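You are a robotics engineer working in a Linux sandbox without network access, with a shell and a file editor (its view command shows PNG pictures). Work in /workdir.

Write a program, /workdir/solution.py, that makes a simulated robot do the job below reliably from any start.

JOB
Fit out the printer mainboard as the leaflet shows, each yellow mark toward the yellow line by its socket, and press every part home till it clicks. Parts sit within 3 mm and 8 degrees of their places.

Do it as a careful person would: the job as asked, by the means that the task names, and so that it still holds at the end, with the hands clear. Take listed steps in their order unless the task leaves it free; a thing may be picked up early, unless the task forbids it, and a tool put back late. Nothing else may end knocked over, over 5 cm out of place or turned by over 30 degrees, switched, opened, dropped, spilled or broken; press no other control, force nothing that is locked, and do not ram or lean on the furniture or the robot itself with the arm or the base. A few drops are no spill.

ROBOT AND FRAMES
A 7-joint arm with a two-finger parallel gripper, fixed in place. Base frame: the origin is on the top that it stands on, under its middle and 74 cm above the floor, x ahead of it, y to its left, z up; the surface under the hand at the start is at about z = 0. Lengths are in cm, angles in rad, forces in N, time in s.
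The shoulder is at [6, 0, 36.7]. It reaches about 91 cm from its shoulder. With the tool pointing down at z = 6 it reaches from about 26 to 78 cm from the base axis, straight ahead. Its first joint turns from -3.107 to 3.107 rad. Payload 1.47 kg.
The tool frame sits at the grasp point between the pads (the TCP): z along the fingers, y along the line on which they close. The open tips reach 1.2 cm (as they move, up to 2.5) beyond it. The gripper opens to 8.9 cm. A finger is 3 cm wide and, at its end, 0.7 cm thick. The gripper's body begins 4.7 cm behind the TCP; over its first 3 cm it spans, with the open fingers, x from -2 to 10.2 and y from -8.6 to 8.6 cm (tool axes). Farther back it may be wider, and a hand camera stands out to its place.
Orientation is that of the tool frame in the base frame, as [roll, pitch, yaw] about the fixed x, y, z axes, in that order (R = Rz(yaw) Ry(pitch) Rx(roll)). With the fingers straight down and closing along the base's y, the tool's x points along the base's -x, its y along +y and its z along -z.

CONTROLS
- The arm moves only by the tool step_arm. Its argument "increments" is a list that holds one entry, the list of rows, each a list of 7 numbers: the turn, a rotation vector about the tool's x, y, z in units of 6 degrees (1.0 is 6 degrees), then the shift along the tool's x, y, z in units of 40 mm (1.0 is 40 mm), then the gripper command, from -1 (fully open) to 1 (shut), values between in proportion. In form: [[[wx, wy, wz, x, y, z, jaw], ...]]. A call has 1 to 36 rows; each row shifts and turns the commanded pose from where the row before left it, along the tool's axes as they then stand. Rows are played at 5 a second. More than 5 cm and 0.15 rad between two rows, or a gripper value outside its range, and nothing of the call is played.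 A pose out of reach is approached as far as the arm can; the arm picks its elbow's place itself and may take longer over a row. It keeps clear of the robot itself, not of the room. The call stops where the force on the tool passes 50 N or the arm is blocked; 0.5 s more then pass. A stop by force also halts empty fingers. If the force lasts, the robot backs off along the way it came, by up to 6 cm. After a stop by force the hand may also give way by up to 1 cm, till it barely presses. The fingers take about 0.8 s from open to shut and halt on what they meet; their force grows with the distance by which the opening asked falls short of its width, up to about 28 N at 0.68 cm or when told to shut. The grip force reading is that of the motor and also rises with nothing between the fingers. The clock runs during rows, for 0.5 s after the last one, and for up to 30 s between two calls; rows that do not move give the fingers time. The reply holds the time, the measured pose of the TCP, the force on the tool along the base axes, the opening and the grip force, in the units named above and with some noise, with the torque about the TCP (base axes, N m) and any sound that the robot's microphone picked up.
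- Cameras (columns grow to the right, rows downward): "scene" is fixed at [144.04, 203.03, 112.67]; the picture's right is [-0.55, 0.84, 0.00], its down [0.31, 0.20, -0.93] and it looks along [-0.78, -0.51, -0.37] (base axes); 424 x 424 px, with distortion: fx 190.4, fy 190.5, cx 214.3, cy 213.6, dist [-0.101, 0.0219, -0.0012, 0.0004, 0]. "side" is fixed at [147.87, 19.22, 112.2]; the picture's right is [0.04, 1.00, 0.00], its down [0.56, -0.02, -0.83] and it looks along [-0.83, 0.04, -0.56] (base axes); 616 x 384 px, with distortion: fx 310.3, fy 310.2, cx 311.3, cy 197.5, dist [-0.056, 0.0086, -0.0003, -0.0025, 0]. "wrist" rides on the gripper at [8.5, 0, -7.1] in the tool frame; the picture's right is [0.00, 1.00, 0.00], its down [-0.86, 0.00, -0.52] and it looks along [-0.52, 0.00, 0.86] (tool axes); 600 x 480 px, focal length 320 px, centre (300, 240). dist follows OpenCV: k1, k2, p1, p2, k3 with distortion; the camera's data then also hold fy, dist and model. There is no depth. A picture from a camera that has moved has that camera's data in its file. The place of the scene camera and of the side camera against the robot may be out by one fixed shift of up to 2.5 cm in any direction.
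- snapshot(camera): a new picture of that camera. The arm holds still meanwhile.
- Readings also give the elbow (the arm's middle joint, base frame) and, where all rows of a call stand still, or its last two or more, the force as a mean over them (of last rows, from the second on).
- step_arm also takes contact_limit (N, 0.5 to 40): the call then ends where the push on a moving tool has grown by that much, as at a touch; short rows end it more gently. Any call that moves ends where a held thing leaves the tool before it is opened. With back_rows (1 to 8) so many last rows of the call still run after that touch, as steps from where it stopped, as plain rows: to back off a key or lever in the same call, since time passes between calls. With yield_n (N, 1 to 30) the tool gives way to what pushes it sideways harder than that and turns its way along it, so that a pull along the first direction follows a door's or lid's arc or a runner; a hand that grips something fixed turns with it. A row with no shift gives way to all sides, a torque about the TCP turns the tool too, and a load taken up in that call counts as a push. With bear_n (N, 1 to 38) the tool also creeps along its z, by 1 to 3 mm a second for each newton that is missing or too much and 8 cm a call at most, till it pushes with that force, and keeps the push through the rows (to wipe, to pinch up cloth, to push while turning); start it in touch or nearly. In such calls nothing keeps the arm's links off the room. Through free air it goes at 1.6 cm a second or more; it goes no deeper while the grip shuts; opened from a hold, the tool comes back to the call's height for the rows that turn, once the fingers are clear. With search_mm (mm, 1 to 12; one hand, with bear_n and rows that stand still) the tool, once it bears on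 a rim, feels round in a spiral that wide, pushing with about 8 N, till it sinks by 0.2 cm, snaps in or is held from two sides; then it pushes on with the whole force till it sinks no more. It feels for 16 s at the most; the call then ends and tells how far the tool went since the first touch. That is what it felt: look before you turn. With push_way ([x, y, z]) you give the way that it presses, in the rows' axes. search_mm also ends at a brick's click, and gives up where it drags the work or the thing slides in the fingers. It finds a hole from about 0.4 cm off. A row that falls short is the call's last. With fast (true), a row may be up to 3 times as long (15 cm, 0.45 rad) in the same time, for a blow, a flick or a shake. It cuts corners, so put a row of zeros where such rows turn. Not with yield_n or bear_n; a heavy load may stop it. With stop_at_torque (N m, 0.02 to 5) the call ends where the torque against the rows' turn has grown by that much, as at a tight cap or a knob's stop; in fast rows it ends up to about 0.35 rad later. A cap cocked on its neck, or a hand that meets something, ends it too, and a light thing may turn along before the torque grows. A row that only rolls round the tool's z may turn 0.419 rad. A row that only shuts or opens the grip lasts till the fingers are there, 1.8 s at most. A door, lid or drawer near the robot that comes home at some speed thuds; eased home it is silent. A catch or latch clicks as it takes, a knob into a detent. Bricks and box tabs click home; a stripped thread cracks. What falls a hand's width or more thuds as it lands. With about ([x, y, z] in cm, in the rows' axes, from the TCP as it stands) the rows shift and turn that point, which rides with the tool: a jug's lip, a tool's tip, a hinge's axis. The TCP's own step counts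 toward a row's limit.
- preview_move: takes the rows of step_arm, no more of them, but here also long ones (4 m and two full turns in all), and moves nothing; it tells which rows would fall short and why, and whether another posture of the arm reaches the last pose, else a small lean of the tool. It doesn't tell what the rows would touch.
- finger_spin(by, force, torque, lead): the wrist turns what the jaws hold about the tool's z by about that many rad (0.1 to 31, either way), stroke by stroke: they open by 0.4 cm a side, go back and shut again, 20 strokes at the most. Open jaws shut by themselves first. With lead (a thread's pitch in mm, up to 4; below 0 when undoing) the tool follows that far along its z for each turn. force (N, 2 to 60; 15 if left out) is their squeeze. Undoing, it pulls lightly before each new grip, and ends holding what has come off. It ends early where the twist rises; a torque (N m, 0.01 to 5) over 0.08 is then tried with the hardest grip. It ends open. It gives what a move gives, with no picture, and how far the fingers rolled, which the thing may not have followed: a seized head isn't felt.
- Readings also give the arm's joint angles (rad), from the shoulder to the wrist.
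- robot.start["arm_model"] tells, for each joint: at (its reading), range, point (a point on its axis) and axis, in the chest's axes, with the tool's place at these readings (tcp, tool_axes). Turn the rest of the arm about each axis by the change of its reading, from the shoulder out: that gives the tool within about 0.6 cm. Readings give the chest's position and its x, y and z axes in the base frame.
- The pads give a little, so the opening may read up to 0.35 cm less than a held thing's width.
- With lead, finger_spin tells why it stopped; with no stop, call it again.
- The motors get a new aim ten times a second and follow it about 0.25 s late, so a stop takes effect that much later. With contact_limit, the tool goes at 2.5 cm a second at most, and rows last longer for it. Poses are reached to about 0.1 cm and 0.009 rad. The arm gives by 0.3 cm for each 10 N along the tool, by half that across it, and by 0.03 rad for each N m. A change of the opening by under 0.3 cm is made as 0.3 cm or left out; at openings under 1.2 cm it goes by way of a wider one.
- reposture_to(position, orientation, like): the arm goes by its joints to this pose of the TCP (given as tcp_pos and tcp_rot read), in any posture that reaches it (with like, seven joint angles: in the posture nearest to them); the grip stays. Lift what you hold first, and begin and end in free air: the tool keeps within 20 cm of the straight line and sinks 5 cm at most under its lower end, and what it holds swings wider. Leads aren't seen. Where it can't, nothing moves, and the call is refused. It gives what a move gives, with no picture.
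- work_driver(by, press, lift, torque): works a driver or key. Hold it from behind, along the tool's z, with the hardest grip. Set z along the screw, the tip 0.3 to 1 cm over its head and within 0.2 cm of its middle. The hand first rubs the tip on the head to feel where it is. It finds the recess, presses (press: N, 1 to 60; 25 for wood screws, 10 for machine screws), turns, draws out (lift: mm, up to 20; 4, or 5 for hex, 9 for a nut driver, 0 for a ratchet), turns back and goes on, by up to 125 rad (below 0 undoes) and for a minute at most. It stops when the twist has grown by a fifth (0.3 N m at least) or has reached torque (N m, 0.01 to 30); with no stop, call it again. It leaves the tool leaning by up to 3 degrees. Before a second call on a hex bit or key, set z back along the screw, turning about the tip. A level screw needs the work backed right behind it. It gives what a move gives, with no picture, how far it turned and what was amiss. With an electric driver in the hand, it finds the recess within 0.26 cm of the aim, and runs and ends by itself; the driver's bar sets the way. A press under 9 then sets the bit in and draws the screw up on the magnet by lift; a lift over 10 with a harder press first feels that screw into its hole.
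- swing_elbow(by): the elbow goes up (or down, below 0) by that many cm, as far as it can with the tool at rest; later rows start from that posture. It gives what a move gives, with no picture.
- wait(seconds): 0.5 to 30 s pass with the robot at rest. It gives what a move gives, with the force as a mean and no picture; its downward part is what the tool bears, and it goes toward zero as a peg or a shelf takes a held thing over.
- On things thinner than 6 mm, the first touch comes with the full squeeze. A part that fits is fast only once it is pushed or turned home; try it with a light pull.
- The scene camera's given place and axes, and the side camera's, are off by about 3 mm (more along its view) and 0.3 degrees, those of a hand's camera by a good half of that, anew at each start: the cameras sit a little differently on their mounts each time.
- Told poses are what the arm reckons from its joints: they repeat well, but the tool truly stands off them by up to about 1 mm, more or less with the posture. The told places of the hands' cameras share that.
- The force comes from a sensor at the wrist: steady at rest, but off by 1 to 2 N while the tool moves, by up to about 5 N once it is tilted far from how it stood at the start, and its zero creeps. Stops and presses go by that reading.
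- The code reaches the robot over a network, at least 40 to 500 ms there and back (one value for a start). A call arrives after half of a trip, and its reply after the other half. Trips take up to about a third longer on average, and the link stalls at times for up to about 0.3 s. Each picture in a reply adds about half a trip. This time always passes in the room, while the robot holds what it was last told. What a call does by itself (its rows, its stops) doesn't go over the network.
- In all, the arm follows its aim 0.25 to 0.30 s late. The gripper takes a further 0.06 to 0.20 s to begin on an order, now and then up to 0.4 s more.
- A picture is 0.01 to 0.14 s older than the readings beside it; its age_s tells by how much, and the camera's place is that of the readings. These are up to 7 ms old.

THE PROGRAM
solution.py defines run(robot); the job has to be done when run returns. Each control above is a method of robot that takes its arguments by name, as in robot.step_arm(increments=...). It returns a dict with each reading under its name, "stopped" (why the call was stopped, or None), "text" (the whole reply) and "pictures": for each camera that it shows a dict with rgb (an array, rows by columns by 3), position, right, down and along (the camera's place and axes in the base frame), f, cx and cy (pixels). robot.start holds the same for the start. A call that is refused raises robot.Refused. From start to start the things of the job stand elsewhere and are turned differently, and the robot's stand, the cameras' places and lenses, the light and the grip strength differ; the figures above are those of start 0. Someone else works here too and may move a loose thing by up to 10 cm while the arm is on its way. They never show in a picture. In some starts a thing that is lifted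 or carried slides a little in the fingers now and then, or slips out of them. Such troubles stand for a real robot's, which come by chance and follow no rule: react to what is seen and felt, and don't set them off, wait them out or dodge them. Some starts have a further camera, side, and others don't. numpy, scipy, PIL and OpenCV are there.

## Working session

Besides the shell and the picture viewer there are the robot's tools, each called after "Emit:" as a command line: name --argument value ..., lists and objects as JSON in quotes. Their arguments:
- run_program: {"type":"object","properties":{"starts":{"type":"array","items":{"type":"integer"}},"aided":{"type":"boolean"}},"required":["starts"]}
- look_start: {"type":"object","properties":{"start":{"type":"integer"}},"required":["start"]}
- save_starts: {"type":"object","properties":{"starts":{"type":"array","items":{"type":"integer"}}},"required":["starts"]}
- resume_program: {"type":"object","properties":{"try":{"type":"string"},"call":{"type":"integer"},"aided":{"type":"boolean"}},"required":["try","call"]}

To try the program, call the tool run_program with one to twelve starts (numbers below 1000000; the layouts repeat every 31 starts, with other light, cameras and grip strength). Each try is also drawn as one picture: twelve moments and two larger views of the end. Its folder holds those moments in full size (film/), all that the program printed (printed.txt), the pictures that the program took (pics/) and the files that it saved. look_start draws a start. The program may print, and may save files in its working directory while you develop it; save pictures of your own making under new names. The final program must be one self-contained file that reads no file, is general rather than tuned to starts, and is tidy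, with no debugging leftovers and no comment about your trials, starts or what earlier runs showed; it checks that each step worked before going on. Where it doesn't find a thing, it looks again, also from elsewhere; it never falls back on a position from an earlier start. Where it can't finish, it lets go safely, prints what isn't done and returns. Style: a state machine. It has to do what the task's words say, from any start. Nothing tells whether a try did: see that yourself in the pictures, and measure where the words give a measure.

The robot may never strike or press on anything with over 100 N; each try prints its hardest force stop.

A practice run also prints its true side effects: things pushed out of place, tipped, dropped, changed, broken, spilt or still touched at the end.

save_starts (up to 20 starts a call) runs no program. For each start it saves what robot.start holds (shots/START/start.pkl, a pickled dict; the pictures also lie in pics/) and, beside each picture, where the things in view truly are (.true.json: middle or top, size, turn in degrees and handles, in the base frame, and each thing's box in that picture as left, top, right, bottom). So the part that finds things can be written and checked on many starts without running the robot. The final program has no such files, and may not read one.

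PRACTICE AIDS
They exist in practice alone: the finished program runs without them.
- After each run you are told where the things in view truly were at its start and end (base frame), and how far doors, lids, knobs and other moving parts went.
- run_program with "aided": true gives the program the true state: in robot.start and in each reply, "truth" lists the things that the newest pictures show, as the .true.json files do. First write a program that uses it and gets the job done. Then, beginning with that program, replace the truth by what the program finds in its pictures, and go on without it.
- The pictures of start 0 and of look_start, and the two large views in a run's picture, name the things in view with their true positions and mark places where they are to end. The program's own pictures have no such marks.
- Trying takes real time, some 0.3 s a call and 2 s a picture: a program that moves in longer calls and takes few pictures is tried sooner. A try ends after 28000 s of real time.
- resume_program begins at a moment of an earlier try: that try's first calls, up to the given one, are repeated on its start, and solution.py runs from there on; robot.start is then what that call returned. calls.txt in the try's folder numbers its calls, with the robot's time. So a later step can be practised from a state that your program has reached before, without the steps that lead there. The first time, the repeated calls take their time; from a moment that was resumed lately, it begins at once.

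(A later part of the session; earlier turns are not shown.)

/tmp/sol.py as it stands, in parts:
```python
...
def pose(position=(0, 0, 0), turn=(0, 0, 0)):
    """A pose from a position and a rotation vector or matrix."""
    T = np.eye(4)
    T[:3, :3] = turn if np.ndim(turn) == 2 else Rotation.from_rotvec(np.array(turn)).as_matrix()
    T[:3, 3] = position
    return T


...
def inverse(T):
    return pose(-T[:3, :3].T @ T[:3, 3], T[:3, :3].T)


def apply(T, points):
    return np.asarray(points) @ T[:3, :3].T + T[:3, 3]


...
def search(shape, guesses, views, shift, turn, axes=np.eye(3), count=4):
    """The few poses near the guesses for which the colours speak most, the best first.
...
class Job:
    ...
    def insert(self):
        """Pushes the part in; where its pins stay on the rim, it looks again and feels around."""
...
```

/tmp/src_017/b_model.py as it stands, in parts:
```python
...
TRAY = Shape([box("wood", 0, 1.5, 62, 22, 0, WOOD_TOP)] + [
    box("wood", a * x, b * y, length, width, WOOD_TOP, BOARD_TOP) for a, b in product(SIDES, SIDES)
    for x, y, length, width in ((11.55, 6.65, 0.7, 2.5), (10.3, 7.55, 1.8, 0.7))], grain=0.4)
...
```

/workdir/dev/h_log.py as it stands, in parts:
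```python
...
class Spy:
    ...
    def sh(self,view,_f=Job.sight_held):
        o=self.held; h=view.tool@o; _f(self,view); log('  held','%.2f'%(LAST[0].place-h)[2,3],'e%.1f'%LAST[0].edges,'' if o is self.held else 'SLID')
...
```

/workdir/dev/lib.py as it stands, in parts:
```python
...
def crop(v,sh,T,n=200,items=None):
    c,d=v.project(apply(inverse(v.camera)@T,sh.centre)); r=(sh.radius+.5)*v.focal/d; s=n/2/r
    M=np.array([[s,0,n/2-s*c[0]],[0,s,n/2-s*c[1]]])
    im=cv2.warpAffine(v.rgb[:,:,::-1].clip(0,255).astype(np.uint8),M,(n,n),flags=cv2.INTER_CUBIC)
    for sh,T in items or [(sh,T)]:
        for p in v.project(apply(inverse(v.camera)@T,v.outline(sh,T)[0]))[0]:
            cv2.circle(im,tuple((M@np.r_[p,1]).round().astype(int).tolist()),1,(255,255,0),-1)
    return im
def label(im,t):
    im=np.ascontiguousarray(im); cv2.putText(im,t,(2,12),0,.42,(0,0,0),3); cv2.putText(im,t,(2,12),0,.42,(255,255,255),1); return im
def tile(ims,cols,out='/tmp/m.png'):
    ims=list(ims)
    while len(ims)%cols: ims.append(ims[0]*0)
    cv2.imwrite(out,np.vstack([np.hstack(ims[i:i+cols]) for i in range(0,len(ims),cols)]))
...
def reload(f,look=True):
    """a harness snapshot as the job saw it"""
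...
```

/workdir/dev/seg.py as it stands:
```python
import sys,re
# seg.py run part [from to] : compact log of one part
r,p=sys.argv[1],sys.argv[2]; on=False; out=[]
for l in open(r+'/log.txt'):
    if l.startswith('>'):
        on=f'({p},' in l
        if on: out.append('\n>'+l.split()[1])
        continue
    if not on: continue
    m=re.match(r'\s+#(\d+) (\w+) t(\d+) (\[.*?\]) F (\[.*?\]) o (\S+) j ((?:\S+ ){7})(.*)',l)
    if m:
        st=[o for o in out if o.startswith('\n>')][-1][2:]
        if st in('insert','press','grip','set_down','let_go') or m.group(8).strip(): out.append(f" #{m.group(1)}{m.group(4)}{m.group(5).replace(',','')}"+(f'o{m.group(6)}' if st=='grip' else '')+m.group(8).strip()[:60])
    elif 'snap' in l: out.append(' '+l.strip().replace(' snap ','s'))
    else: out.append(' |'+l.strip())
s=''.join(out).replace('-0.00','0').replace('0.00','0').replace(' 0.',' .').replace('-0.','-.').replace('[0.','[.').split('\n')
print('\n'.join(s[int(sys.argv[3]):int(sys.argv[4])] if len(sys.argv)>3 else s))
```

Emit:
run_program --starts '[3,30,0,1,4,6,7,9,24,26]' --aided true

```text
start 3: the program ran to its end; ended at 4039 s after 2287 calls; force stops 0; side effects: none; picture: runs/019_start3/film.png
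truly, at the start (base frame, cm): stepper driver middle [25.0, -37.5, 2.9], turned -180.0 degrees; stepper driver middle [19.2, -37.5, 2.9], turned -180.0 degrees; stepper driver middle [13.4, -37.5, 2.9], turned -90.0 degrees; stepper driver middle [19.2, -30.5, 2.9], turned 90.0 degrees; stepper driver middle [13.4, -30.5, 2.9], turned -180.0 degrees; plug-in relay middle [62.8, -37.5, 3.0], turned -180.0 degrees; red fuse middle [62.8, -23.5, 2.8], turned -180.0 degrees; blue fuse middle [62.8, -30.5, 2.8], turned -90.0 degrees; purple processor module middle [57.0, -34.4, 2.7], turned -90.0 degrees; teal radio module middle [25.0, -30.5, 2.6], turned -180.0 degrees; green terminal plug middle [68.6, -37.5, 3.0], turned -180.0 degrees; green terminal plug middle [68.6, -30.5, 3.0], turned -90.0 degrees; green terminal plug middle [68.6, -23.4, 3.0], turned -180.0 degrees; screen module middle [22.0, -23.5, 2.6], turned -180.0 degrees; menu wheel middle [16.7, -15.9, 0.8], turned 170.0 degrees; mainboard leaflet middle [33.7, -53.4, 13.3], turned 179.0 degrees
truly, at the end (base frame, cm): stepper driver middle [41.6, -35.7, 3.9], turned 176.0 degrees; stepper driver middle [44.3, -35.9, 3.9], turned 176.0 degrees; stepper driver middle [36.0, -35.3, 3.9], turned 176.0 degrees; stepper driver middle [38.8, -35.5, 3.9], turned 176.0 degrees; stepper driver middle [33.2, -35.1, 3.9], turned 176.0 degrees; plug-in relay middle [47.8, -35.9, 3.9], turned 176.0 degrees; red fuse middle [48.0, -31.6, 3.8], turned -3.0 degrees; blue fuse middle [48.3, -27.2, 3.8], turned 176.0 degrees; purple processor module middle [42.1, -31.1, 3.7], turned 176.0 degrees; teal radio module middle [34.9, -30.7, 3.6], turned 176.0 degrees; green terminal plug middle [58.4, -30.2, 2.0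], turned -103.0 degrees; green terminal plug middle [51.9, -27.4, 3.9], turned 176.0 degrees; green terminal plug middle [51.3, -36.2, 3.9], turned 177.0 degrees; screen module middle [41.8, -26.5, 3.6], turned 176.0 degrees; menu wheel middle [34.8, -26.2, 4.0], turned -98.0 degrees; printer mainboard middle [42.3, -31.1, 2.8], turned 176.0 degrees
truly, parts that move: brown mailer front wall turns from 90 (shut) to 0 (open) degrees: 0 at the start, 0 to 0 on the way, 0 at the end
All parts are pressed home.

start 30: the program ran to its end; ended at 2987 s after 1943 calls; force stops 0; side effects: none; picture: runs/019_start30/film.png
truly, at the start (base frame, cm): stepper driver middle [25.0, -37.5, 2.9], turned -180.0 degrees; stepper driver middle [19.2, -37.5, 2.9], turned -180.0 degrees; stepper driver middle [13.4, -37.5, 2.9], turned -90.0 degrees; stepper driver middle [19.2, -30.5, 2.9], turned 90.0 degrees; plug-in relay middle [62.8, -37.5, 3.0], turned -180.0 degrees; red fuse middle [62.8, -23.5, 2.8], turned -180.0 degrees; blue fuse middle [62.8, -30.5, 2.8], turned -90.0 degrees; purple processor module middle [57.0, -34.4, 2.7], turned -90.0 degrees; teal radio module middle [25.0, -30.5, 2.6], turned -180.0 degrees; green terminal plug middle [68.6, -37.5, 3.0], turned -180.0 degrees; green terminal plug middle [68.6, -30.5, 3.0], turned -90.0 degrees; green terminal plug middle [68.6, -23.4, 3.0], turned -180.0 degrees; screen module middle [22.0, -23.5, 2.6], turned -180.0 degrees; mainboard leaflet middle [41.4, -52.9, 13.3], turned -180.0 degrees; printer mainboard middle [41.0, -29.0, 2.8], turned -180.0 degrees; mainboard kit board middle [41.0, -30.5, 1.3], turned -180.0 degrees
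truly, at the end (base frame, cm): stepper driver middle [40.6, -33.7, 3.9], turned 180.0 degrees; stepper driver middle [43.4, -33.7, 3.9], turned 180.0 degrees; stepper driver middle [35.0, -33.7, 3.9], turned 180.0 degrees; stepper driver middle [37.8, -33.7, 3.9], turned 180.0 degrees; plug-in relay middle [46.8, -33.5, 3.9], turned 180.0 degrees; red fuse middle [46.8, -29.1, 3.7], turned 180.0 degrees; blue fuse middle [46.8, -24.7, 3.7], turned 0.0 degrees; purple processor module middle [40.8, -29.1, 3.7], turned 180.0 degrees; teal radio module middle [33.6, -29.1, 3.6], turned 180.0 degrees; green terminal plug middle [50.4, -29.2, 3.9], turned 180.0 degrees; green terminal plug middle [50.4, -24.7, 3.9], turned -180.0 degrees; green terminal plug middle [50.4, -33.5, 3.9], turned 180.0 degrees; screen module middle [40.2, -24.5, 3.6], turned 180.0 degrees; menu wheel middle [33.2, -24.7, 4.0], turned -1.0 degrees; printer mainboard middle [41.0, -29.1, 2.8], turned 180.0 degrees; mainboard kit board middle [41.0, -30.6, 1.3], turned 180.0 degrees
truly, parts that move: brown mailer right inner wall turns from 90 (shut) to 0 (open) degrees: 0 at the start, 0 to 0 on the way, 0 at the end; brown mailer right outer wall turns from 90 (shut) to 0 (open) degrees: -0 at the start, -0 to -0 on the way, -0 at the end; brown mailer back wall turns from 90 (shut) to 0 (open) degrees: -0 at the start, -0 to -0 on the way, -0 at the end; brown mailer lid turns from 90 (shut) to 0 (open) degrees: -0 at the start, -0 to -0 on the way, -0 at the end; brown mailer front wall turns from 90 (shut) to 0 (open) degrees: 0 at the start, 0 to 0 on the way, 0 at the end; brown mailer left outer wall turns from 90 (shut) to 0 (open) degrees: -0 at the start, -0 to -0 on the way, -0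 at the end; brown mailer left inner wall turns from 90 (shut) to 0 (open) degrees: 0 at the start, 0 to 0 on the way, 0 at the end
All parts are pressed home.

start 0: the program ran to its end; ended at 2416 s after 1576 calls; force stops 0; side effects: none; picture: runs/019_start0/film.png
truly, at the start (base frame, cm): stepper driver middle [30.0, -32.5, 2.9], turned -180.0 degrees; stepper driver middle [24.2, -32.5, 2.9], turned -180.0 degrees; stepper driver middle [18.4, -32.5, 2.9], turned -90.0 degrees; stepper driver middle [24.2, -25.5, 2.9], turned 90.0 degrees; stepper driver middle [18.4, -25.5, 2.9], turned -180.0 degrees; plug-in relay middle [67.8, -32.5, 3.0], turned -180.0 degrees; red fuse middle [67.8, -18.5, 2.8], turned -180.0 degrees; blue fuse middle [67.8, -25.5, 2.8], turned -90.0 degrees; purple processor module middle [62.0, -29.4, 2.7], turned -90.0 degrees; teal radio module middle [30.0, -25.5, 2.6], turned -180.0 degrees; green terminal plug middle [73.6, -32.5, 3.0], turned -180.0 degrees; green terminal plug middle [73.6, -25.5, 3.0], turned -90.0 degrees; green terminal plug middle [73.6, -18.4, 3.0], turned -180.0 degrees; screen module middle [27.0, -18.5, 2.6], turned -180.0 degrees; menu wheel middle [22.1, -9.9, 0.8], turned 53.0 degrees; printer mainboard middle [46.0, -24.0, 2.8], turned -180.0 degrees
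truly, at the end (base frame, cm): stepper driver middle [40.2, -28.8, 3.9], turned 180.0 degrees; stepper driver middle [45.8, -28.9, 3.9], turned 179.0 degrees; stepper driver middle [43.0, -28.8, 3.9], turned 179.0 degrees; stepper driver middle [48.6, -28.9, 3.9], turned 179.0 degrees; stepper driver middle [37.4, -28.8, 3.9], turned 179.0 degrees; plug-in relay middle [52.0, -28.7, 3.9], turned 179.0 degrees; red fuse middle [52.1, -24.4, 3.7], turned -1.0 degrees; blue fuse middle [52.1, -19.9, 3.7], turned -1.0 degrees; purple processor module middle [46.2, -24.3, 3.7], turned 179.0 degrees; teal radio module middle [38.9, -24.2, 3.6], turned 179.0 degrees; green terminal plug middle [55.7, -24.4, 3.9], turned 180.0 degrees; green terminal plug middle [55.7, -19.9, 3.9], turned 179.0 degrees; green terminal plug middle [55.6, -28.8, 3.9], turned 180.0 degrees; screen module middle [45.5, -19.6, 3.6], turned 179.0 degrees; menu wheel middle [38.5, -19.8, 4.0], turned 144.0 degrees; printer mainboard middle [46.3, -24.3, 2.8], turned 179.0 degrees
truly, parts that move: brown mailer front wall turns from 90 (shut) to 0 (open) degrees: 0 at the start, 0 to 0 on the way, 0 at the end
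All parts are pressed home.

start 1: the program ran to its end; ended at 2899 s after 1499 calls; force stops 0; side effects: none; picture: runs/019_start1/film.png
truly, at the start (base frame, cm): plug-in relay middle [67.8, -37.5, 3.0], turned -180.0 degrees; red fuse middle [67.8, -23.5, 2.8], turned -180.0 degrees; blue fuse middle [67.8, -30.5, 2.8], turned -90.0 degrees; purple processor module middle [62.0, -34.4, 2.7], turned -90.0 degrees; green terminal plug middle [73.6, -37.5, 3.0], turned -180.0 degrees; green terminal plug middle [73.6, -30.5, 3.0], turned -90.0 degrees; green terminal plug middle [73.6, -23.4, 3.0], turned -180.0 degrees; screen module middle [27.0, -23.5, 2.6], turned -180.0 degrees
truly, at the end (base frame, cm): stepper driver middle [37.2, -33.9, 3.9], turned 179.0 degrees; stepper driver middle [42.8, -34.0, 3.9], turned 179.0 degrees; stepper driver middle [45.6, -34.0, 3.9], turned 179.0 degrees; stepper driver middle [40.0, -33.9, 3.9], turned 179.0 degrees; stepper driver middle [48.4, -34.1, 3.9], turned 179.0 degrees; plug-in relay middle [51.8, -33.9, 3.9], turned -1.0 degrees; red fuse middle [51.9, -29.5, 3.7], turned -1.0 degrees; blue fuse middle [51.9, -25.1, 3.7], turned 179.0 degrees; purple processor module middle [46.0, -29.4, 3.7], turned 179.0 degrees; teal radio module middle [38.7, -29.3, 3.7], turned 179.0 degrees; green terminal plug middle [55.5, -29.6, 3.9], turned 179.0 degrees; green terminal plug middle [55.6, -25.2, 3.9], turned 179.0 degrees; green terminal plug middle [55.4, -34.0, 3.9], turned 179.0 degrees; screen module middle [45.4, -24.8, 3.6], turned 179.0 degrees; menu wheel middle [38.4, -24.9, 4.0], turned -75.0 degrees; printer mainboard middle [46.1, -29.4, 2.8], turned 179.0 degrees
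truly, parts that move: brown mailer back wall turns from 90 (shut) to 0 (open) degrees: -0 at the start, -0 to -0 on the way, -0 at the end; brown mailer front wall turns from 90 (shut) to 0 (open) degrees: 0 at the start, 0 to 0 on the way, 0 at the end; brown mailer left inner wall turns from 90 (shut) to 0 (open) degrees: 0 at the start, 0 to 0 on the way, 0 at the end
All parts are pressed home.

start 4: the program ran to its end; ended at 3096 s after 1925 calls; force stops 0; side effects: none; picture: runs/019_start4/film.png
truly, at the start (base frame, cm): stepper driver middle [25.0, -37.5, 2.9], turned -180.0 degrees; stepper driver middle [19.2, -37.5, 2.9], turned -180.0 degrees; stepper driver middle [13.4, -37.5, 2.9], turned -90.0 degrees; stepper driver middle [19.2, -30.5, 2.9], turned 90.0 degrees; stepper driver middle [13.4, -30.5, 2.9], turned -180.0 degrees; plug-in relay middle [62.8, -37.5, 3.0], turned -180.0 degrees; red fuse middle [62.8, -23.5, 2.8], turned -180.0 degrees; blue fuse middle [62.8, -30.5, 2.8], turned -90.0 degrees; purple processor module middle [57.0, -34.4, 2.7], turned -90.0 degrees; teal radio module middle [25.0, -30.5, 2.6], turned -180.0 degrees; green terminal plug middle [68.6, -37.5, 3.0], turned -180.0 degrees; green terminal plug middle [68.6, -23.4, 3.0], turned -180.0 degrees; screen module middle [22.0, -23.5, 2.6], turned -180.0 degrees; menu wheel middle [20.6, -16.3, 0.8], turned -176.0 degrees; mainboard leaflet middle [31.5, -55.1, 13.3], turned 179.0 degrees; printer mainboard middle [41.0, -29.0, 2.8], turned -180.0 degrees
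truly, at the end (base frame, cm): stepper driver middle [40.7, -33.7, 3.9], turned -180.0 degrees; stepper driver middle [43.5, -33.7, 3.9], turned 180.0 degrees; stepper driver middle [37.9, -33.7, 3.9], turned 180.0 degrees; stepper driver middle [32.3, -33.7, 3.9], turned 180.0 degrees; stepper driver middle [35.1, -33.7, 3.9], turned 180.0 degrees; plug-in relay middle [46.9, -33.5, 3.9], turned 0.0 degrees; red fuse middle [46.9, -29.1, 3.8], turned 0.0 degrees; blue fuse middle [46.9, -24.7, 3.7], turned 179.0 degrees; purple processor module middle [41.0, -29.1, 3.7], turned 180.0 degrees; teal radio module middle [33.7, -29.1, 3.6], turned 180.0 degrees; green terminal plug middle [50.5, -29.1, 3.9], turned -180.0 degrees; green terminal plug middle [50.5, -24.7, 3.9], turned 180.0 degrees; green terminal plug middle [50.5, -33.5, 3.9], turned 180.0 degrees; screen module middle [35.4, -18.1, 1.3], turned 168.0 degrees; menu wheel middle [33.3, -24.7, 4.0], turned 108.0 degrees; printer mainboard middle [41.1, -29.1, 2.8], turned 180.0 degrees
truly, parts that move: brown mailer front wall turns from 90 (shut) to 0 (open) degrees: 0 at the start, 0 to 0 on the way, 0 at the end
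All parts are pressed home.

start 6: the program ran to its end; ended at 3198 s after 2133 calls; force stops 0; side effects: none; picture: runs/019_start6/film.png
truly, at the start (base frame, cm): stepper driver middle [60.0, -22.5, 2.9], turned 0.0 degrees; stepper driver middle [65.8, -22.5, 2.9], turned 0.0 degrees; stepper driver middle [71.6, -22.5, 2.9], turned 90.0 degrees; stepper driver middle [65.8, -29.5, 2.9], turned -90.0 degrees; stepper driver middle [71.6, -29.5, 2.9], turned 0.0 degrees; teal radio module middle [60.0, -29.5, 2.6], turned 0.0 degrees; screen module middle [63.0, -36.5, 2.6], turned 0.0 degrees; menu wheel middle [63.9, -47.0, 0.9], turned -120.0 degrees; printer mainboard middle [44.0, -31.0, 2.8], turned 0.0 degrees; mainboard kit board middle [44.0, -29.5, 1.3], turned 0.0 degrees; mainboard leaflet middle [46.9, -4.8, 13.3], turned 2.0 degrees; gift tray middle [44.0, -32.0, -17.5], turned 0.0 degrees
truly, at the end (base frame, cm): stepper driver middle [41.4, -26.5, 3.9], turned 0.0 degrees; stepper driver middle [44.2, -26.5, 3.9], turned 0.0 degrees; stepper driver middle [47.0, -26.5, 3.9], turned 0.0 degrees; stepper driver middle [49.8, -26.5, 3.9], turned 0.0 degrees; stepper driver middle [52.6, -26.5, 3.9], turned 0.0 degrees; plug-in relay middle [38.0, -26.7, 3.9], turned 1.0 degrees; red fuse middle [38.0, -31.1, 3.7], turned 1.0 degrees; blue fuse middle [38.1, -35.5, 3.7], turned 0.0 degrees; purple processor module middle [44.0, -31.1, 3.7], turned 0.0 degrees; teal radio module middle [51.3, -31.1, 3.7], turned 1.0 degrees; green terminal plug middle [34.4, -26.8, 3.9], turned 0.0 degrees; green terminal plug middle [34.4, -31.2, 3.9], turned 0.0 degrees; green terminal plug middle [34.4, -35.6, 3.9], turned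 0.0 degrees; screen module middle [47.8, -32.4, 3.6], turned 65.0 degrees; menu wheel middle [51.7, -35.5, 4.0], turned 36.0 degrees; printer mainboard middle [43.8, -31.1, 2.8], turned 0.0 degrees
truly, parts that move: brown mailer front wall turns from 90 (shut) to 0 (open) degrees: 0 at the start, 0 to 0 on the way, 0 at the end
All parts are pressed home.

start 7: the program ran to its end; ended at 3155 s after 1932 calls; force stops 1, the hardest at 54 N; side effects: none; picture: runs/019_start7/film.png
truly, at the start (base frame, cm): stepper driver middle [30.0, -32.5, 2.9], turned -180.0 degrees; stepper driver middle [24.2, -32.5, 2.9], turned -180.0 degrees; stepper driver middle [24.2, -25.5, 2.9], turned 90.0 degrees; plug-in relay middle [67.8, -32.5, 3.0], turned -180.0 degrees; red fuse middle [67.8, -18.5, 2.8], turned -180.0 degrees; blue fuse middle [67.8, -25.5, 2.8], turned -90.0 degrees; purple processor module middle [62.0, -29.4, 2.7], turned -90.0 degrees; teal radio module middle [30.0, -25.5, 2.6], turned -180.0 degrees; green terminal plug middle [73.6, -32.5, 3.0], turned -180.0 degrees; green terminal plug middle [73.6, -25.5, 3.0], turned -90.0 degrees; green terminal plug middle [73.6, -18.4, 3.0], turned -180.0 degrees; screen module middle [27.0, -18.5, 2.6], turned -180.0 degrees; menu wheel middle [28.8, -12.2, 0.8], turned 17.0 degrees; printer mainboard middle [46.0, -24.0, 2.8], turned -180.0 degrees; mainboard kit board middle [46.0, -25.5, 1.3], turned -180.0 degrees; mainboard leaflet middle [40.4, -50.1, 13.3], turned 179.0 degrees
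truly, at the end (base frame, cm): stepper driver middle [40.1, -28.7, 3.9], turned 180.0 degrees; stepper driver middle [42.9, -28.7, 3.9], turned 180.0 degrees; stepper driver middle [37.3, -28.7, 3.9], turned -180.0 degrees; stepper driver middle [45.7, -28.7, 3.9], turned 180.0 degrees; stepper driver middle [48.5, -28.7, 3.9], turned 180.0 degrees; plug-in relay middle [51.9, -28.5, 3.9], turned 0.0 degrees; red fuse middle [51.9, -24.1, 3.8], turned 180.0 degrees; blue fuse middle [52.0, -19.7, 3.7], turned 180.0 degrees; purple processor module middle [46.0, -24.1, 3.7], turned 180.0 degrees; teal radio module middle [38.8, -24.1, 3.6], turned 180.0 degrees; green terminal plug middle [55.5, -28.5, 3.9], turned -180.0 degrees; green terminal plug middle [55.6, -19.7, 3.9], turned 180.0 degrees; green terminal plug middle [55.5, -24.1, 3.9], turned 180.0 degrees; screen module middle [45.3, -19.5, 3.6], turned 180.0 degrees; menu wheel middle [38.4, -19.7, 4.0], turned -149.0 degrees; printer mainboard middle [46.1, -24.1, 2.8], turned 180.0 degrees
truly, parts that move: brown mailer front wall turns from 90 (shut) to 0 (open) degrees: 0 at the start, 0 to 0 on the way, 0 at the end
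All parts are pressed home.

start 9: the program ran to its end; ended at 2662 s after 1776 calls; force stops 0; side effects: none; picture: runs/019_start9/film.png
truly, at the start (base frame, cm): red fuse middle [41.5, -10.1, 2.8], turned 45.0 degrees; purple processor module middle [37.9, 1.7, 2.7], turned 135.0 degrees; screen module middle [70.3, 18.8, 2.6], turned 45.0 degrees; menu wheel middle [75.4, 14.9, 0.8], turned 114.0 degrees; printer mainboard middle [53.0, 9.2, 2.8], turned 45.0 degrees; mainboard kit board middle [52.0, 10.3, 1.3], turned 45.0 degrees
truly, at the end (base frame, cm): stepper driver middle [50.0, 12.7, 3.9], turned 45.0 degrees; stepper driver middle [48.0, 10.8, 3.9], turned 45.0 degrees; stepper driver middle [52.0, 14.7, 3.9], turned 45.0 degrees; stepper driver middle [54.0, 16.7, 3.9], turned 45.0 degrees; stepper driver middle [56.0, 18.7, 3.9], turned 45.0 degrees; plug-in relay middle [45.7, 8.2, 3.9], turned -135.0 degrees; red fuse middle [48.9, 5.1, 3.7], turned 45.0 degrees; blue fuse middle [52.0, 2.0, 3.8], turned -136.0 degrees; purple processor module middle [53.1, 9.3, 3.7], turned 45.0 degrees; teal radio module middle [58.2, 14.4, 3.6], turned 45.0 degrees; green terminal plug middle [43.2, 5.7, 4.0], turned 45.0 degrees; green terminal plug middle [46.3, 2.6, 3.9], turned 45.0 degrees; green terminal plug middle [49.4, -0.6, 3.9], turned 45.0 degrees; screen module middle [56.8, 6.5, 3.6], turned 45.0 degrees; menu wheel middle [61.6, 11.6, 4.0], turned 169.0 degrees; printer mainboard middle [53.0, 9.2, 2.8], turned 45.0 degrees
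truly, parts that move: brown mailer back wall turns from 90 (shut) to 0 (open) degrees: -0 at the start, -0 to -0 on the way, -0 at the end; brown mailer front wall turns from 90 (shut) to 0 (open) degrees: 0 at the start, 0 to 0 on the way, 0 at the end
All parts are pressed home.

start 24: the program ran to its end; ended at 2107 s after 1407 calls; force stops 0; side effects: none; picture: runs/019_start24/film.png
truly, at the start (base frame, cm): red fuse middle [36.5, 22.2, 2.8], turned 90.0 degrees; blue fuse middle [29.5, 22.2, 2.8], turned 180.0 degrees; purple processor module middle [25.5, 28.0, 2.7], turned 180.0 degrees; green terminal plug middle [29.5, 16.4, 3.0], turned 180.0 degrees; green terminal plug middle [36.5, 16.4, 3.0], turned 90.0 degrees; printer mainboard middle [31.0, 44.0, 2.8], turned 90.0 degrees; mainboard kit board middle [29.5, 44.0, 1.3], turned 90.0 degrees
truly, at the end (base frame, cm): stepper driver middle [26.4, 41.6, 3.9], turned 90.0 degrees; stepper driver middle [26.4, 44.4, 3.9], turned 90.0 degrees; stepper driver middle [26.4, 47.2, 3.9], turned 90.0 degrees; stepper driver middle [26.4, 50.0, 3.9], turned 90.0 degrees; stepper driver middle [26.4, 52.8, 3.9], turned 90.0 degrees; plug-in relay middle [26.6, 38.2, 3.9], turned 90.0 degrees; red fuse middle [31.0, 38.2, 3.7], turned 89.0 degrees; blue fuse middle [35.4, 38.2, 3.7], turned 90.0 degrees; purple processor module middle [31.0, 44.1, 3.7], turned 90.0 degrees; teal radio module middle [31.0, 51.4, 3.6], turned 90.0 degrees; green terminal plug middle [26.6, 34.6, 3.9], turned 90.0 degrees; green terminal plug middle [31.0, 34.6, 3.9], turned 90.0 degrees; green terminal plug middle [35.3, 34.6, 3.9], turned 90.0 degrees; screen module middle [35.6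, 44.8, 3.6], turned 90.0 degrees; menu wheel middle [35.4, 51.8, 4.0], turned 61.0 degrees; printer mainboard middle [31.0, 44.0, 2.8], turned 90.0 degrees
truly, parts that move: brown mailer right inner wall turns from 90 (shut) to 0 (open) degrees: 0 at the start, 0 to 0 on the way, 0 at the end; brown mailer right outer wall turns from 90 (shut) to 0 (open) degrees: -0 at the start, -0 to -0 on the way, -0 at the end; brown mailer back wall turns from 90 (shut) to 0 (open) degrees: -0 at the start, -0 to -0 on the way, -0 at the end; brown mailer lid turns from 90 (shut) to 0 (open) degrees: -0 at the start, -0 to -0 on the way, -0 at the end; brown mailer front wall turns from 90 (shut) to 0 (open) degrees: 0 at the start, 0 to 0 on the way, 0 at the end; brown mailer left outer wall turns from 90 (shut) to 0 (open) degrees: -0 at the start, -0 to -0 on the way, -0 at the end; brown mailer left inner wall turns from 90 (shut) to 0 (open) degrees: 0 at the start, 0 to 0 on the way, 0 at the end
All parts are pressed home.

start 26: the program ran to its end; ended at 2044 s after 1356 calls; force stops 0; side effects: none; picture: runs/019_start26/film.png
truly, at the start (base frame, cm): stepper driver middle [30.0, -37.5, 2.9], turned -180.0 degrees; stepper driver middle [24.2, -37.5, 2.9], turned -180.0 degrees; stepper driver middle [18.4, -37.5, 2.9], turned -90.0 degrees; stepper driver middle [24.2, -30.5, 2.9], turned 90.0 degrees; stepper driver middle [18.4, -30.5, 2.9], turned -180.0 degrees; plug-in relay middle [67.8, -37.5, 3.0], turned -180.0 degrees; red fuse middle [67.8, -23.5, 2.8], turned -180.0 degrees; blue fuse middle [67.8, -30.5, 2.8], turned -90.0 degrees; purple processor module middle [62.0, -34.4, 2.7], turned -90.0 degrees;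 teal radio module middle [30.0, -30.5, 2.6], turned -180.0 degrees; green terminal plug middle [73.6, -37.5, 3.0], turned -180.0 degrees; green terminal plug middle [73.6, -30.5, 3.0], turned -90.0 degrees; green terminal plug middle [73.6, -23.4, 3.0], turned -180.0 degrees; screen module middle [27.0, -23.5, 2.6], turned -180.0 degrees; menu wheel middle [28.6, -14.7, 0.8], turned -49.0 degrees; mainboard leaflet middle [49.2, -54.6, 13.3], turned 175.0 degrees
truly, at the end (base frame, cm): stepper driver middle [37.2, -33.6, 3.9], turned 180.0 degrees; stepper driver middle [45.6, -33.6, 3.9], turned 180.0 degrees; stepper driver middle [42.8, -33.6, 3.9], turned 180.0 degrees; stepper driver middle [40.0, -33.6, 3.9], turned 180.0 degrees; stepper driver middle [48.4, -33.6, 3.9], turned 180.0 degrees; plug-in relay middle [51.8, -33.5, 3.9], turned 178.0 degrees; red fuse middle [51.8, -29.0, 3.7], turned 180.0 degrees; blue fuse middle [51.8, -24.6, 3.7], turned -1.0 degrees; purple processor module middle [45.9, -29.0, 3.7], turned 180.0 degrees; teal radio module middle [38.6, -29.0, 3.6], turned 180.0 degrees; green terminal plug middle [55.4, -29.0, 4.0], turned 179.0 degrees; green terminal plug middle [55.4, -24.7, 3.9], turned 180.0 degrees; green terminal plug middle [55.4, -33.4, 3.9], turned 180.0 degrees; screen module middle [45.2, -24.4, 3.6], turned 180.0 degrees; menu wheel middle [38.2, -24.6, 4.0], turned -48.0 degrees; printer mainboard middle [46.0, -29.0, 2.8], turned 180.0 degrees
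truly, parts that move: brown mailer front wall turns from 90 (shut) to 0 (open) degrees: 0 at the start, 0 to 0 on the way, 0 at the end
All parts are pressed home.
```

```bash
cd /workdir; python3 dev/sum.py runs/019_* 2>&1 | python3 -c "
import sys,re
n=0
for l in sys.stdin:
    parts=l.strip().split('|'); print(parts[0][:12],end=' ')
    n+=l.count('Slipped')
    for p in parts:
        if re.search('GIVE|Block|WRONG|FORCE|no plan|Kit|x[4-9]|missing',p) or len(p)>95: print(' |',p[-420:],end='')
    print()
print(n)"; grep -c "leant" runs/019_*/log.txt | grep -v ":0"; grep -A4 "^> lift" runs/019_*/log.txt | grep " wait " | cut -c1-150
```

```text
0 t2416 F28   | 6: Slipped L180>flatx4 L53 * 
1 t2898 F27  
24 t2107 F25  | 3: Slipped L121>flatx4 L0 * 
26 t2044 F25 
3 t4039 F28   | 11: Slipped L118>flat Slipped L KitMoved seek_kit L180>flat L Blocked('a move fell s after_block L180>flat L0 *  | 13: Slipped L78>foam h0.46 RIM0.54 T[-.46 -.05 .23]7 RIM0.52 RIM1.05 RIM0.52 RIM0.52 RIM0.93 RIM0.87 RIM0.50 Blocked('the part does after_block T[0.08 .02 .36]31 RIM0.48 T[0.09 -.01 .34]32 RIM0.52 RIM0.54 RIM0.52 RIM0.52 RIM0.51 RIM0.52 RIM0.51 Blocked('the part does after_block Slipped L95>flat L95>flat L99>flat L97>flat L90>foam T[-.23 .01 -.00]0 .20 L0 Slipped L114>flat L90 GIVEUP 
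30 t2987 F26  | 1: Slipped L63(WRONG 43 .8)>flat L41 T[0.02 .02 -.12]5 *  | 5: Slipped L GIVEUP 
4 t3096 F28   | 11: Slipped L GIVEUP 
6 t3198 F25   | 9: Slipped L90>flatROUGH L90>flatROUGH L90>flatx4 L90>foam .19 L0 T[0.14 -.00 -.26]1 *  | 11: Slipped L166>flat L168>flat L GIVEUP 
7 t3155 F26   | 1: Slipped L104>flat Blocked('no clear way' after_block Blocked('no clear way' after_block L104>flat L0 *  | 10: L0 FORCE54 Slipped L90>flat L0 * 
9 t2662 F28   | 13: Slipped L90>foam L180(WRONG 90 .4)>flat L90>foam h-.13 -.07 L0 * 
139
runs/019_start6/log.txt-   #1519 wait t2282 [2.79 -4.56 5.80] F [0.1, 2.0, -5.4] o 3.0 j -1.1 1.6 0.1 0.7 0.8 1.9 -2.2  
runs/019_start6/log.txt-   #1560 wait t2355 [2.89 -4.00 6.01] F [0.9, 1.2, -5.0] o 3.0 j -1.1 1.3 0.0 1.0 0.7 1.7 -2.3  
```

```bash
cd /workdir && S(){ python3 dev/seg.py runs/019_start$1 $2 2>&1 | sed 's/|kit d \[[^]]*\] b \[[^]]*\]//g; s/ x \[[^]]*\]//g'; }; echo == 3/11; S 3 11 | sed -n 6,13p | cut -c1-420; echo == 30/5; S 30 5 | tail -2 | cut -c1-700; echo == 4/11;  S 4 11 | tail -2 | cut -c1-900; echo == 6/11; S 6 11 | tail -12 | cut -c1-520
```

```text
== 3/11
>after_slip
>locate #1223s156  #1226s157  #1229s158  #1232s159  #1235s160  |loose n1 e0.51 c0.52 g1.4 [-4.77 -6.56 2.58] z [-.02 -.80 -.59] #1238s161  #1241s162  |loose n1 e0.71 c0.50 g1.2 [3.60 -2.23 2.86] z [-.12 .91 -.39] |loose n1 e0 c0.79 g1.5 [10.10 -3.74 .57] z [.99 .02 .10] |loose n1 e0 c0.88 g1.4 [9.27 -4.25 .90] z [.04 -.08 1.00] |loose n1 e0.58 c0.58 g0.7 [10.55 .85 2.01] z [.88 .04 -.48] |loose n1 e0.67 c0.57 g0.7 [1
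>judge
>approach |plan flat [-15.93 -2.12 3.84] close [0 0 1] tip [1.07 -1.91 .30] lean 38 -42 w .18 [1.00 1.00] fall 0 cost 6.70
>grip #1256[6.69 1.47 9.48][.1 .9 1.2]o1.16 #1257[6.67 .42 7.57][.0 .5 1.1]o1.16 #1258[6.65 .30 7.27][-.1 .5 1.1]o1.16 #1259[6.65 .30 7.26][.0 .9 1.5]o0.17
>lift
>carry #1263[-13.66 -4.16 10.66][.3 1.1 .7]the held thing left the tool; the commanded pose is now the  |!! Slipped()
>after_slip
== 30/5
>locate #597s86  |loose n1 e0.72 c0.55 g0.9 [7.55 13.27 .17] z [.89 -.30 .35] #601s87  #606s88  #611s89  |loose n3 e0.38 c0.54 g0.0 [7.52 13.43 -.02] z [.94 -.08 .32] #615s90  |loose n1 e0.65 c0.59 g0.8 [7.53 13.14 .25] z [.95 .32 0] #619s91  #624s92  #629s93  |loose n3 e0.38 c0.57 g0.0 [7.54 13.55 -.12] z [.93 -.20 .31] #633s94  #636s95  |loose n1 e0.80 c0.71 g1.0 [8.32 13.17 .26] z [-.93 .12 .34] #640s96  #645s97  #650s98  |loose n3 e0.32 c0.58 g0.0 [7.47 13.51 -.06] z [.95 -.14 .29] #654s99  |loose n1 e0.62 c0.64 g0.8 [7.88 13.46 .11] z [-.20 -.59 -.78] #658s100  #663s101  #668s102  |loose n3 e0.35 c0.58 g0.0 [7.48 13.51 -.06] z [.96 -.10 .26] #672s103  |loose n1 e0 c0.89 g0.6 [7.59 14.09
>next_part
== 4/11
>locate #1072s136  |loose n1 e0.71 c0.51 g3.1 [6.07 -10.40 .72] z [-.21 -.98 0] #1076s137  #1081s138  #1086s139  |loose n3 e0.42 c0.69 g0.0 [5.65 -10.51 -.16] z [.25 .22 .94] #1090s140  |loose n1 e0.93 c0.82 g10.0 [6.15 -10.53 .78] z [-.20 -.84 .50] #1094s141  #1099s142  #1104s143  |loose n3 e0.37 c0.69 g0.0 [5.83 -10.54 -.14] z [.18 .12 .98] #1108s144  |loose n1 e0.68 c0.58 g4.2 [5.64 -10.52 -.48] z [.05 .15 .99] #1112s145  #1117s146  #1122s147  |loose n3 e0.40 c0.70 g0.0 [5.55 -10.39 -.19] z [.19 .17 .97] #1126s148  #1129s149  |loose n1 e0.38 c0.49 g1.1 [-3.85 -6.89 3.33] z [.07 -.80 -.59] |loose n1 e0.97 c0.78 g8.6 [5.91 -10.87 .91] z [-.18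 -.84 .51] |loose n1 e0.69 c0.46 g0.9 [-6.99 -6.88 .08] z [.03 .97 .24] |loose n1 e0 c0.79 g0.2 [7.56 4.89 3.76] z [-.47 .83 .29] #1133s150  #1138s151  #1143s152  |loose n3 e0.33 c0.70 g0.0 [5.62 -10.45 -.05] z [.26 .19 .95] #1148s153  #1153s154  #1
>next_part
== 6/11
>locate #1275s165  #1278s166  #1281s167  #1284s168  #1287s169  |loose n1 e0.38 c0.38 g0.8 [.55 -6.52 2.19] z [.05 -.82 -.57] |loose n1 e0.67 c0.64 g0.4 [-9.11 -9.72 1.02] z [.01 -.78 -.63] |loose n1 e0.53 c0.66 g0.6 [-10.39 -10.10 1.11] z [.12 -.89 -.45] #1291s170  #1296s171  #1301s172  |loose n3 e0.01 c0.55 g0.0 [-9.26 -10.45 -.62] z [.02 .39 -.92] #1305s173  #1308s174  #1311s175  #1314s176  |loose n1 e0.20 c0.43 g0.9 [-10.23 .62 .52] z [-1.00 0 0] |loose n1 e0.77 c0.47 g0.2 [-11.04 4.41 -.28] z [.98 .06 .17] #131
>judge
>approach |plan flat [-15.88 -2.07 3.84] close [0 1 0] tip [-.83 0 -.81] lean 70 -35 w 2.95 [1.00 1.00] fall 0 cost 7.39
>grip #1514[3.32 -4.72 7.65][.2 1.4 -2.1]o4.0 #1515[2.88 -4.69 5.69][.2 1.5 -1.6]o4.0 #1516[2.78 -4.50 5.18][.2 1.3 -1.5]o4.0 #1517[2.73 -4.55 5.21][-1.3 .7 -1.8]o3.0
>lift
>locate #1525s226  #1528s227  #1531s228  #1534s229  #1537s230  #1540s231  #1543s232  |loose n1 e0.68 c0.75 g1.9 [4.26 1.36 4.70] z [.83 -.37 -.41] |loose n1 e0.69 c0.50 g1.4 [-2.02 -6.83 2.49] z [.01 -.83 -.56] |loose n1 e0.72 c0.38 g0.2 [-2.01 2.68 4.97] z [-.95 -.08 -.29] |loose n1 e0.58 c0.46 g1.5 [-3.29 -6.76 2.43] z [.02 -.83 -.56] |loose n1 e0.33 c0.81 g1.1 [-8.24 -8.82 -.59] z [.01 -.46 .89] #1546s233  #1549s234  #1552s235  |loose n3 e0.97 c0.68 g21.8 [3.77 -1.38 3.75] z [-.14 .14 -.98] |found tilt 168 true 
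>judge
>approach |plan flat [-15.93 -3.12 3.84] close [0 1 0] tip [-.48 0 -.52] lean 62 -50 w 2.95 [1.00 1.00] fall 0 cost 7.31
>grip #1555[3.39 -4.28 7.91][.6 1.1 -1.5]o4.0 #1556[2.84 -4.04 5.81][.3 1.4 -1.3]o4.0 #1557[2.86 -4.05 5.51][.4 1.4 -1.5]o4.0 #1558[2.87 -4.06 5.39][.3 1.5 -1.4]o3.0
>lift
>locate #1566s236  #1569s237  #1572s238  #1575s239  #1578s240  #1581s241  #1584s242  |loose n1 e0.43 c0.38 g0.9 [-4.67 -6.62 1.11] z [.04 .74 .68] #1587s243  |loose n1 e0.44 c0.53 g1.7 [-10.18 -1.67 1.12] z [-.99 .02 -.12] |loose n1 e0.19 c0.52 g1.5 [-10.12 -2.91 .88] z [-.99 .02 -.12] #1590s244  |loose n1 e0.11 c0.48 g0.1 [-6.40 -4.35 3.92] z [-.99 .05 -.16] #1593s245  |loose n1 e0.88 c0.85 g0.6 [16.32 -9.09 -2.20] z [.03 -1.00 -.01] #1597s246  #1602s247  #1607s248  |loose n3 e0.03 c0.61 g0.0 [15.93 -10.23 -1.96] 
>next_part
```

```bash
cd /workdir; cat > /tmp/a.py <<'E'
import sys; sys.path.insert(0,'/workdir/dev')
from lib import *
ims=[]
for r,name,ns in (('30','driver',(86,87,88,89,90,91)),('4','screen',(136,137,138,139,140,141)),('6','screen',(165,166,167,226,233,234)),('3','screen',(156,157,158,162,164,165))):
  for n in ns:
    f=glob.glob(f'runs/019_start{r}/s{n:03}*')[0]
    v=reload(f); sh=v.kind.shape; t=[t for t in v.d['truth'] if name in t['name'] and t.get('tilt',0)>5]
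    if t: last=t[0]
    T=pose(last['centre'])@pose(-sh.centre)
    ims.append(label(crop(v,sh,T,200,[(TRAY,v.kit)]),f"{r} {n} {apply(inverse(v.kit),last['centre']).round(1)} {last['tilt']}"))
tile(ims,6)
E
OMP_NUM_THREADS=1 python3 /tmp/a.py; sed -n '/^WOOD_TOP/,/^def mainboard_shape/p' src/b_model.py
```

```text
WOOD_TOP, BOARD_TOP, FOAM_TOP, SEAT = 1.4, 2.5, 2.43, 3.38


def module(paint, length, width, pins, fittings):
    """A small circuit board on two rows of pins; pins gives one row's x, y, length and width."""
    x, y, dx, dy = pins
    rows = [box("mixed", side * x, side * y, dx, dy, -0.6, 0) for side in SIDES]
    rows += [box("black", side * x, side * y, dx + 0.18, dy + 0.18, 0, 0.21) for side in SIDES]
    return Shape([box(paint, 0, 0, length, width, 0.21, 0.37)] + rows + fittings)


def fuse(paint):
    blades = [box("steel", 0, side * 0.46, 0.07, 0.52, -0.55, 0) for side in SIDES]
    return Shape([box(paint, 0, 0, 0.46, 1.8, 0, 1.08), box(paint, 0, 0, 0.56, 1.88, 1.08, 1.28),
                  box("mixed", 0, 0, 0.4, 0.6, 1.28, 1.29)] + blades)


@dataclass(eq=False)
class Kind:
    name: str
    shape: Shape
    paint: str              # the paint by which it is spotted
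    sockets: list           # x and y on the kit
    foam: tuple             # length and width of the foam pad that it comes in
    crown: tuple            # where to press on it
    turns: int = 1          # in how many ways round it fits
    rights: tuple = (0, 22, 70)     # tilts, in degrees, from which it comes to stand on a flat top
    lies: tuple = (180,)            # tilts at which it can be laid down on the way to that
    seat: float = SEAT
    stroke: float = 0.6     # how far it sinks from the socket's mouth till it is home


# In the leaflet's order.
KINDS = [
    Kind("relay", Shape([box("orange", 0, 0, 1.53, 1.87, 0, 1.53)] + [
        box("steel", a * 0.5, b * 0.26, 0.08, 0.3, -0.55, 0) for a, b in product(SIDES, SIDES)]),
        "orange", [(-5.8, 4.4)], (2.38, 2.38), (0, 0, 1.53),
        turns=2, rights=(0,), lies=(90,), stroke=0.55),
    Kind("stepper driver", module("steel", 1.51, 2.02, (0.63, 0, 0.07, 1.84), [
        box("yellow", 0, -0.71, 0.83, 0.46, 0.37, 0.54), box("fins", 0, 0.28, 0.93, 1.25, 0.37, 0.64)] + [
        box("fins", 0, 0.28 + 0.285 * k, 0.93, 0.11, 0.64, 1.54) for k in range(-2, 3)]),
        "fins", [(-2.4 + 2.8 * k, 4.6) for k in range(5)], (2.38, 2.88), (0, 0.1, 1.54),
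        rights=(0, 15), lies=(100,)),
    Kind("radio module", module("teal", 2.79, 1.64, (0, 0.63, 1.4, 0.07), [
        box("steel", -0.4, 0, 1.44, 1.01, 0.37, 0.95), box("yellow", 1.06, 0, 0.62, 1.31, 0.37, 0.39)]),
        "teal", [(7.4, 0)], (2.49, 2.39), (-0.1, 0, 0.95)),
    Kind("processor module", module("purple", 4.56, 1.78, (0, 0.76, 3.65, 0.07), [
        box("black", 0.49, 0, 1.97, 1.14, 0.37, 1.16), box("steel", -1.96, 0, 0.73, 0.72, 0.37, 0.84),
        box("yellow", -1.96, 0, 0.57, 0.72, 0.84, 0.86)] + [
        box("steel", 0, side * 0.76, 3.8, 0.12, 0.37, 0.39) for side in SIDES]),
        "purple", [(0.2, 0)], (4.78, 2.61), (0.1, 0, 1.16)),
    Kind("blue fuse", fuse("blue"), "blue", [(-5.8, -4.4)], (2.38, 2.38), (0, 0, 1.3),
         turns=2, rights=(), lies=(90,), stroke=0.55),
    Kind("red fuse", fuse("red"), "red", [(-5.8, 0)], (2.38, 2.38), (0, 0, 1.3),
         turns=2, rights=(), lies=(90,), stroke=0.55),
    Kind("menu wheel", Shape([
        disc("black", 0, 0, 1.8, 0, 1.48), disc("steel", 0, 0, 1.41, 1.48, 1.52),
        disc("hole", 0, 0, 0.7, -0.01, 0)]),
        "black", [(7.8, -4.4)], None, (0, 0, 1.52),
        turns=24, rights=(0, 22.5), lies=(90, 105), seat=3.2, stroke=1.0),
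    Kind("screen module", module("navy", 5.37, 2.95, (0, 1.02, 1.4, 0.07), [
        box("black", 0, 0.34, 4.94, 2.23, 0.37, 0.9), box("yellow", 0, -1.28, 4.64, 0.33, 0.37, 0.39)]),
        "black", [(0.8, -4.6)], (2.48, 3.15), (0, 0, 0.9)),
    Kind("terminal plug", Shape([
        box("green", 0, 0, 1.18, 1.46, 0, 1.67), box("yellow", -0.44, 0, 0.3, 1.38, 1.67, 1.69)] + [
        block for y in (0.38, -0.38) for block in (
            disc("steel", 0.14, y, 0.53, 1.67, 1.69), box("black", -0.59, y, 0.02, 0.52, 0.35, 1.0),
            box("steel", 0, 0.85 * y, 0.08, 0.4, -0.55, 0))]),
        "green", [(-9.4, 4.4), (-9.4, 0), (-9.4, -4.4)], (2.38, 2.38), (0, 0, 1.69),
        rights=(), lies=(90,), stroke=0.55),
]


def mainboard_shape():
```

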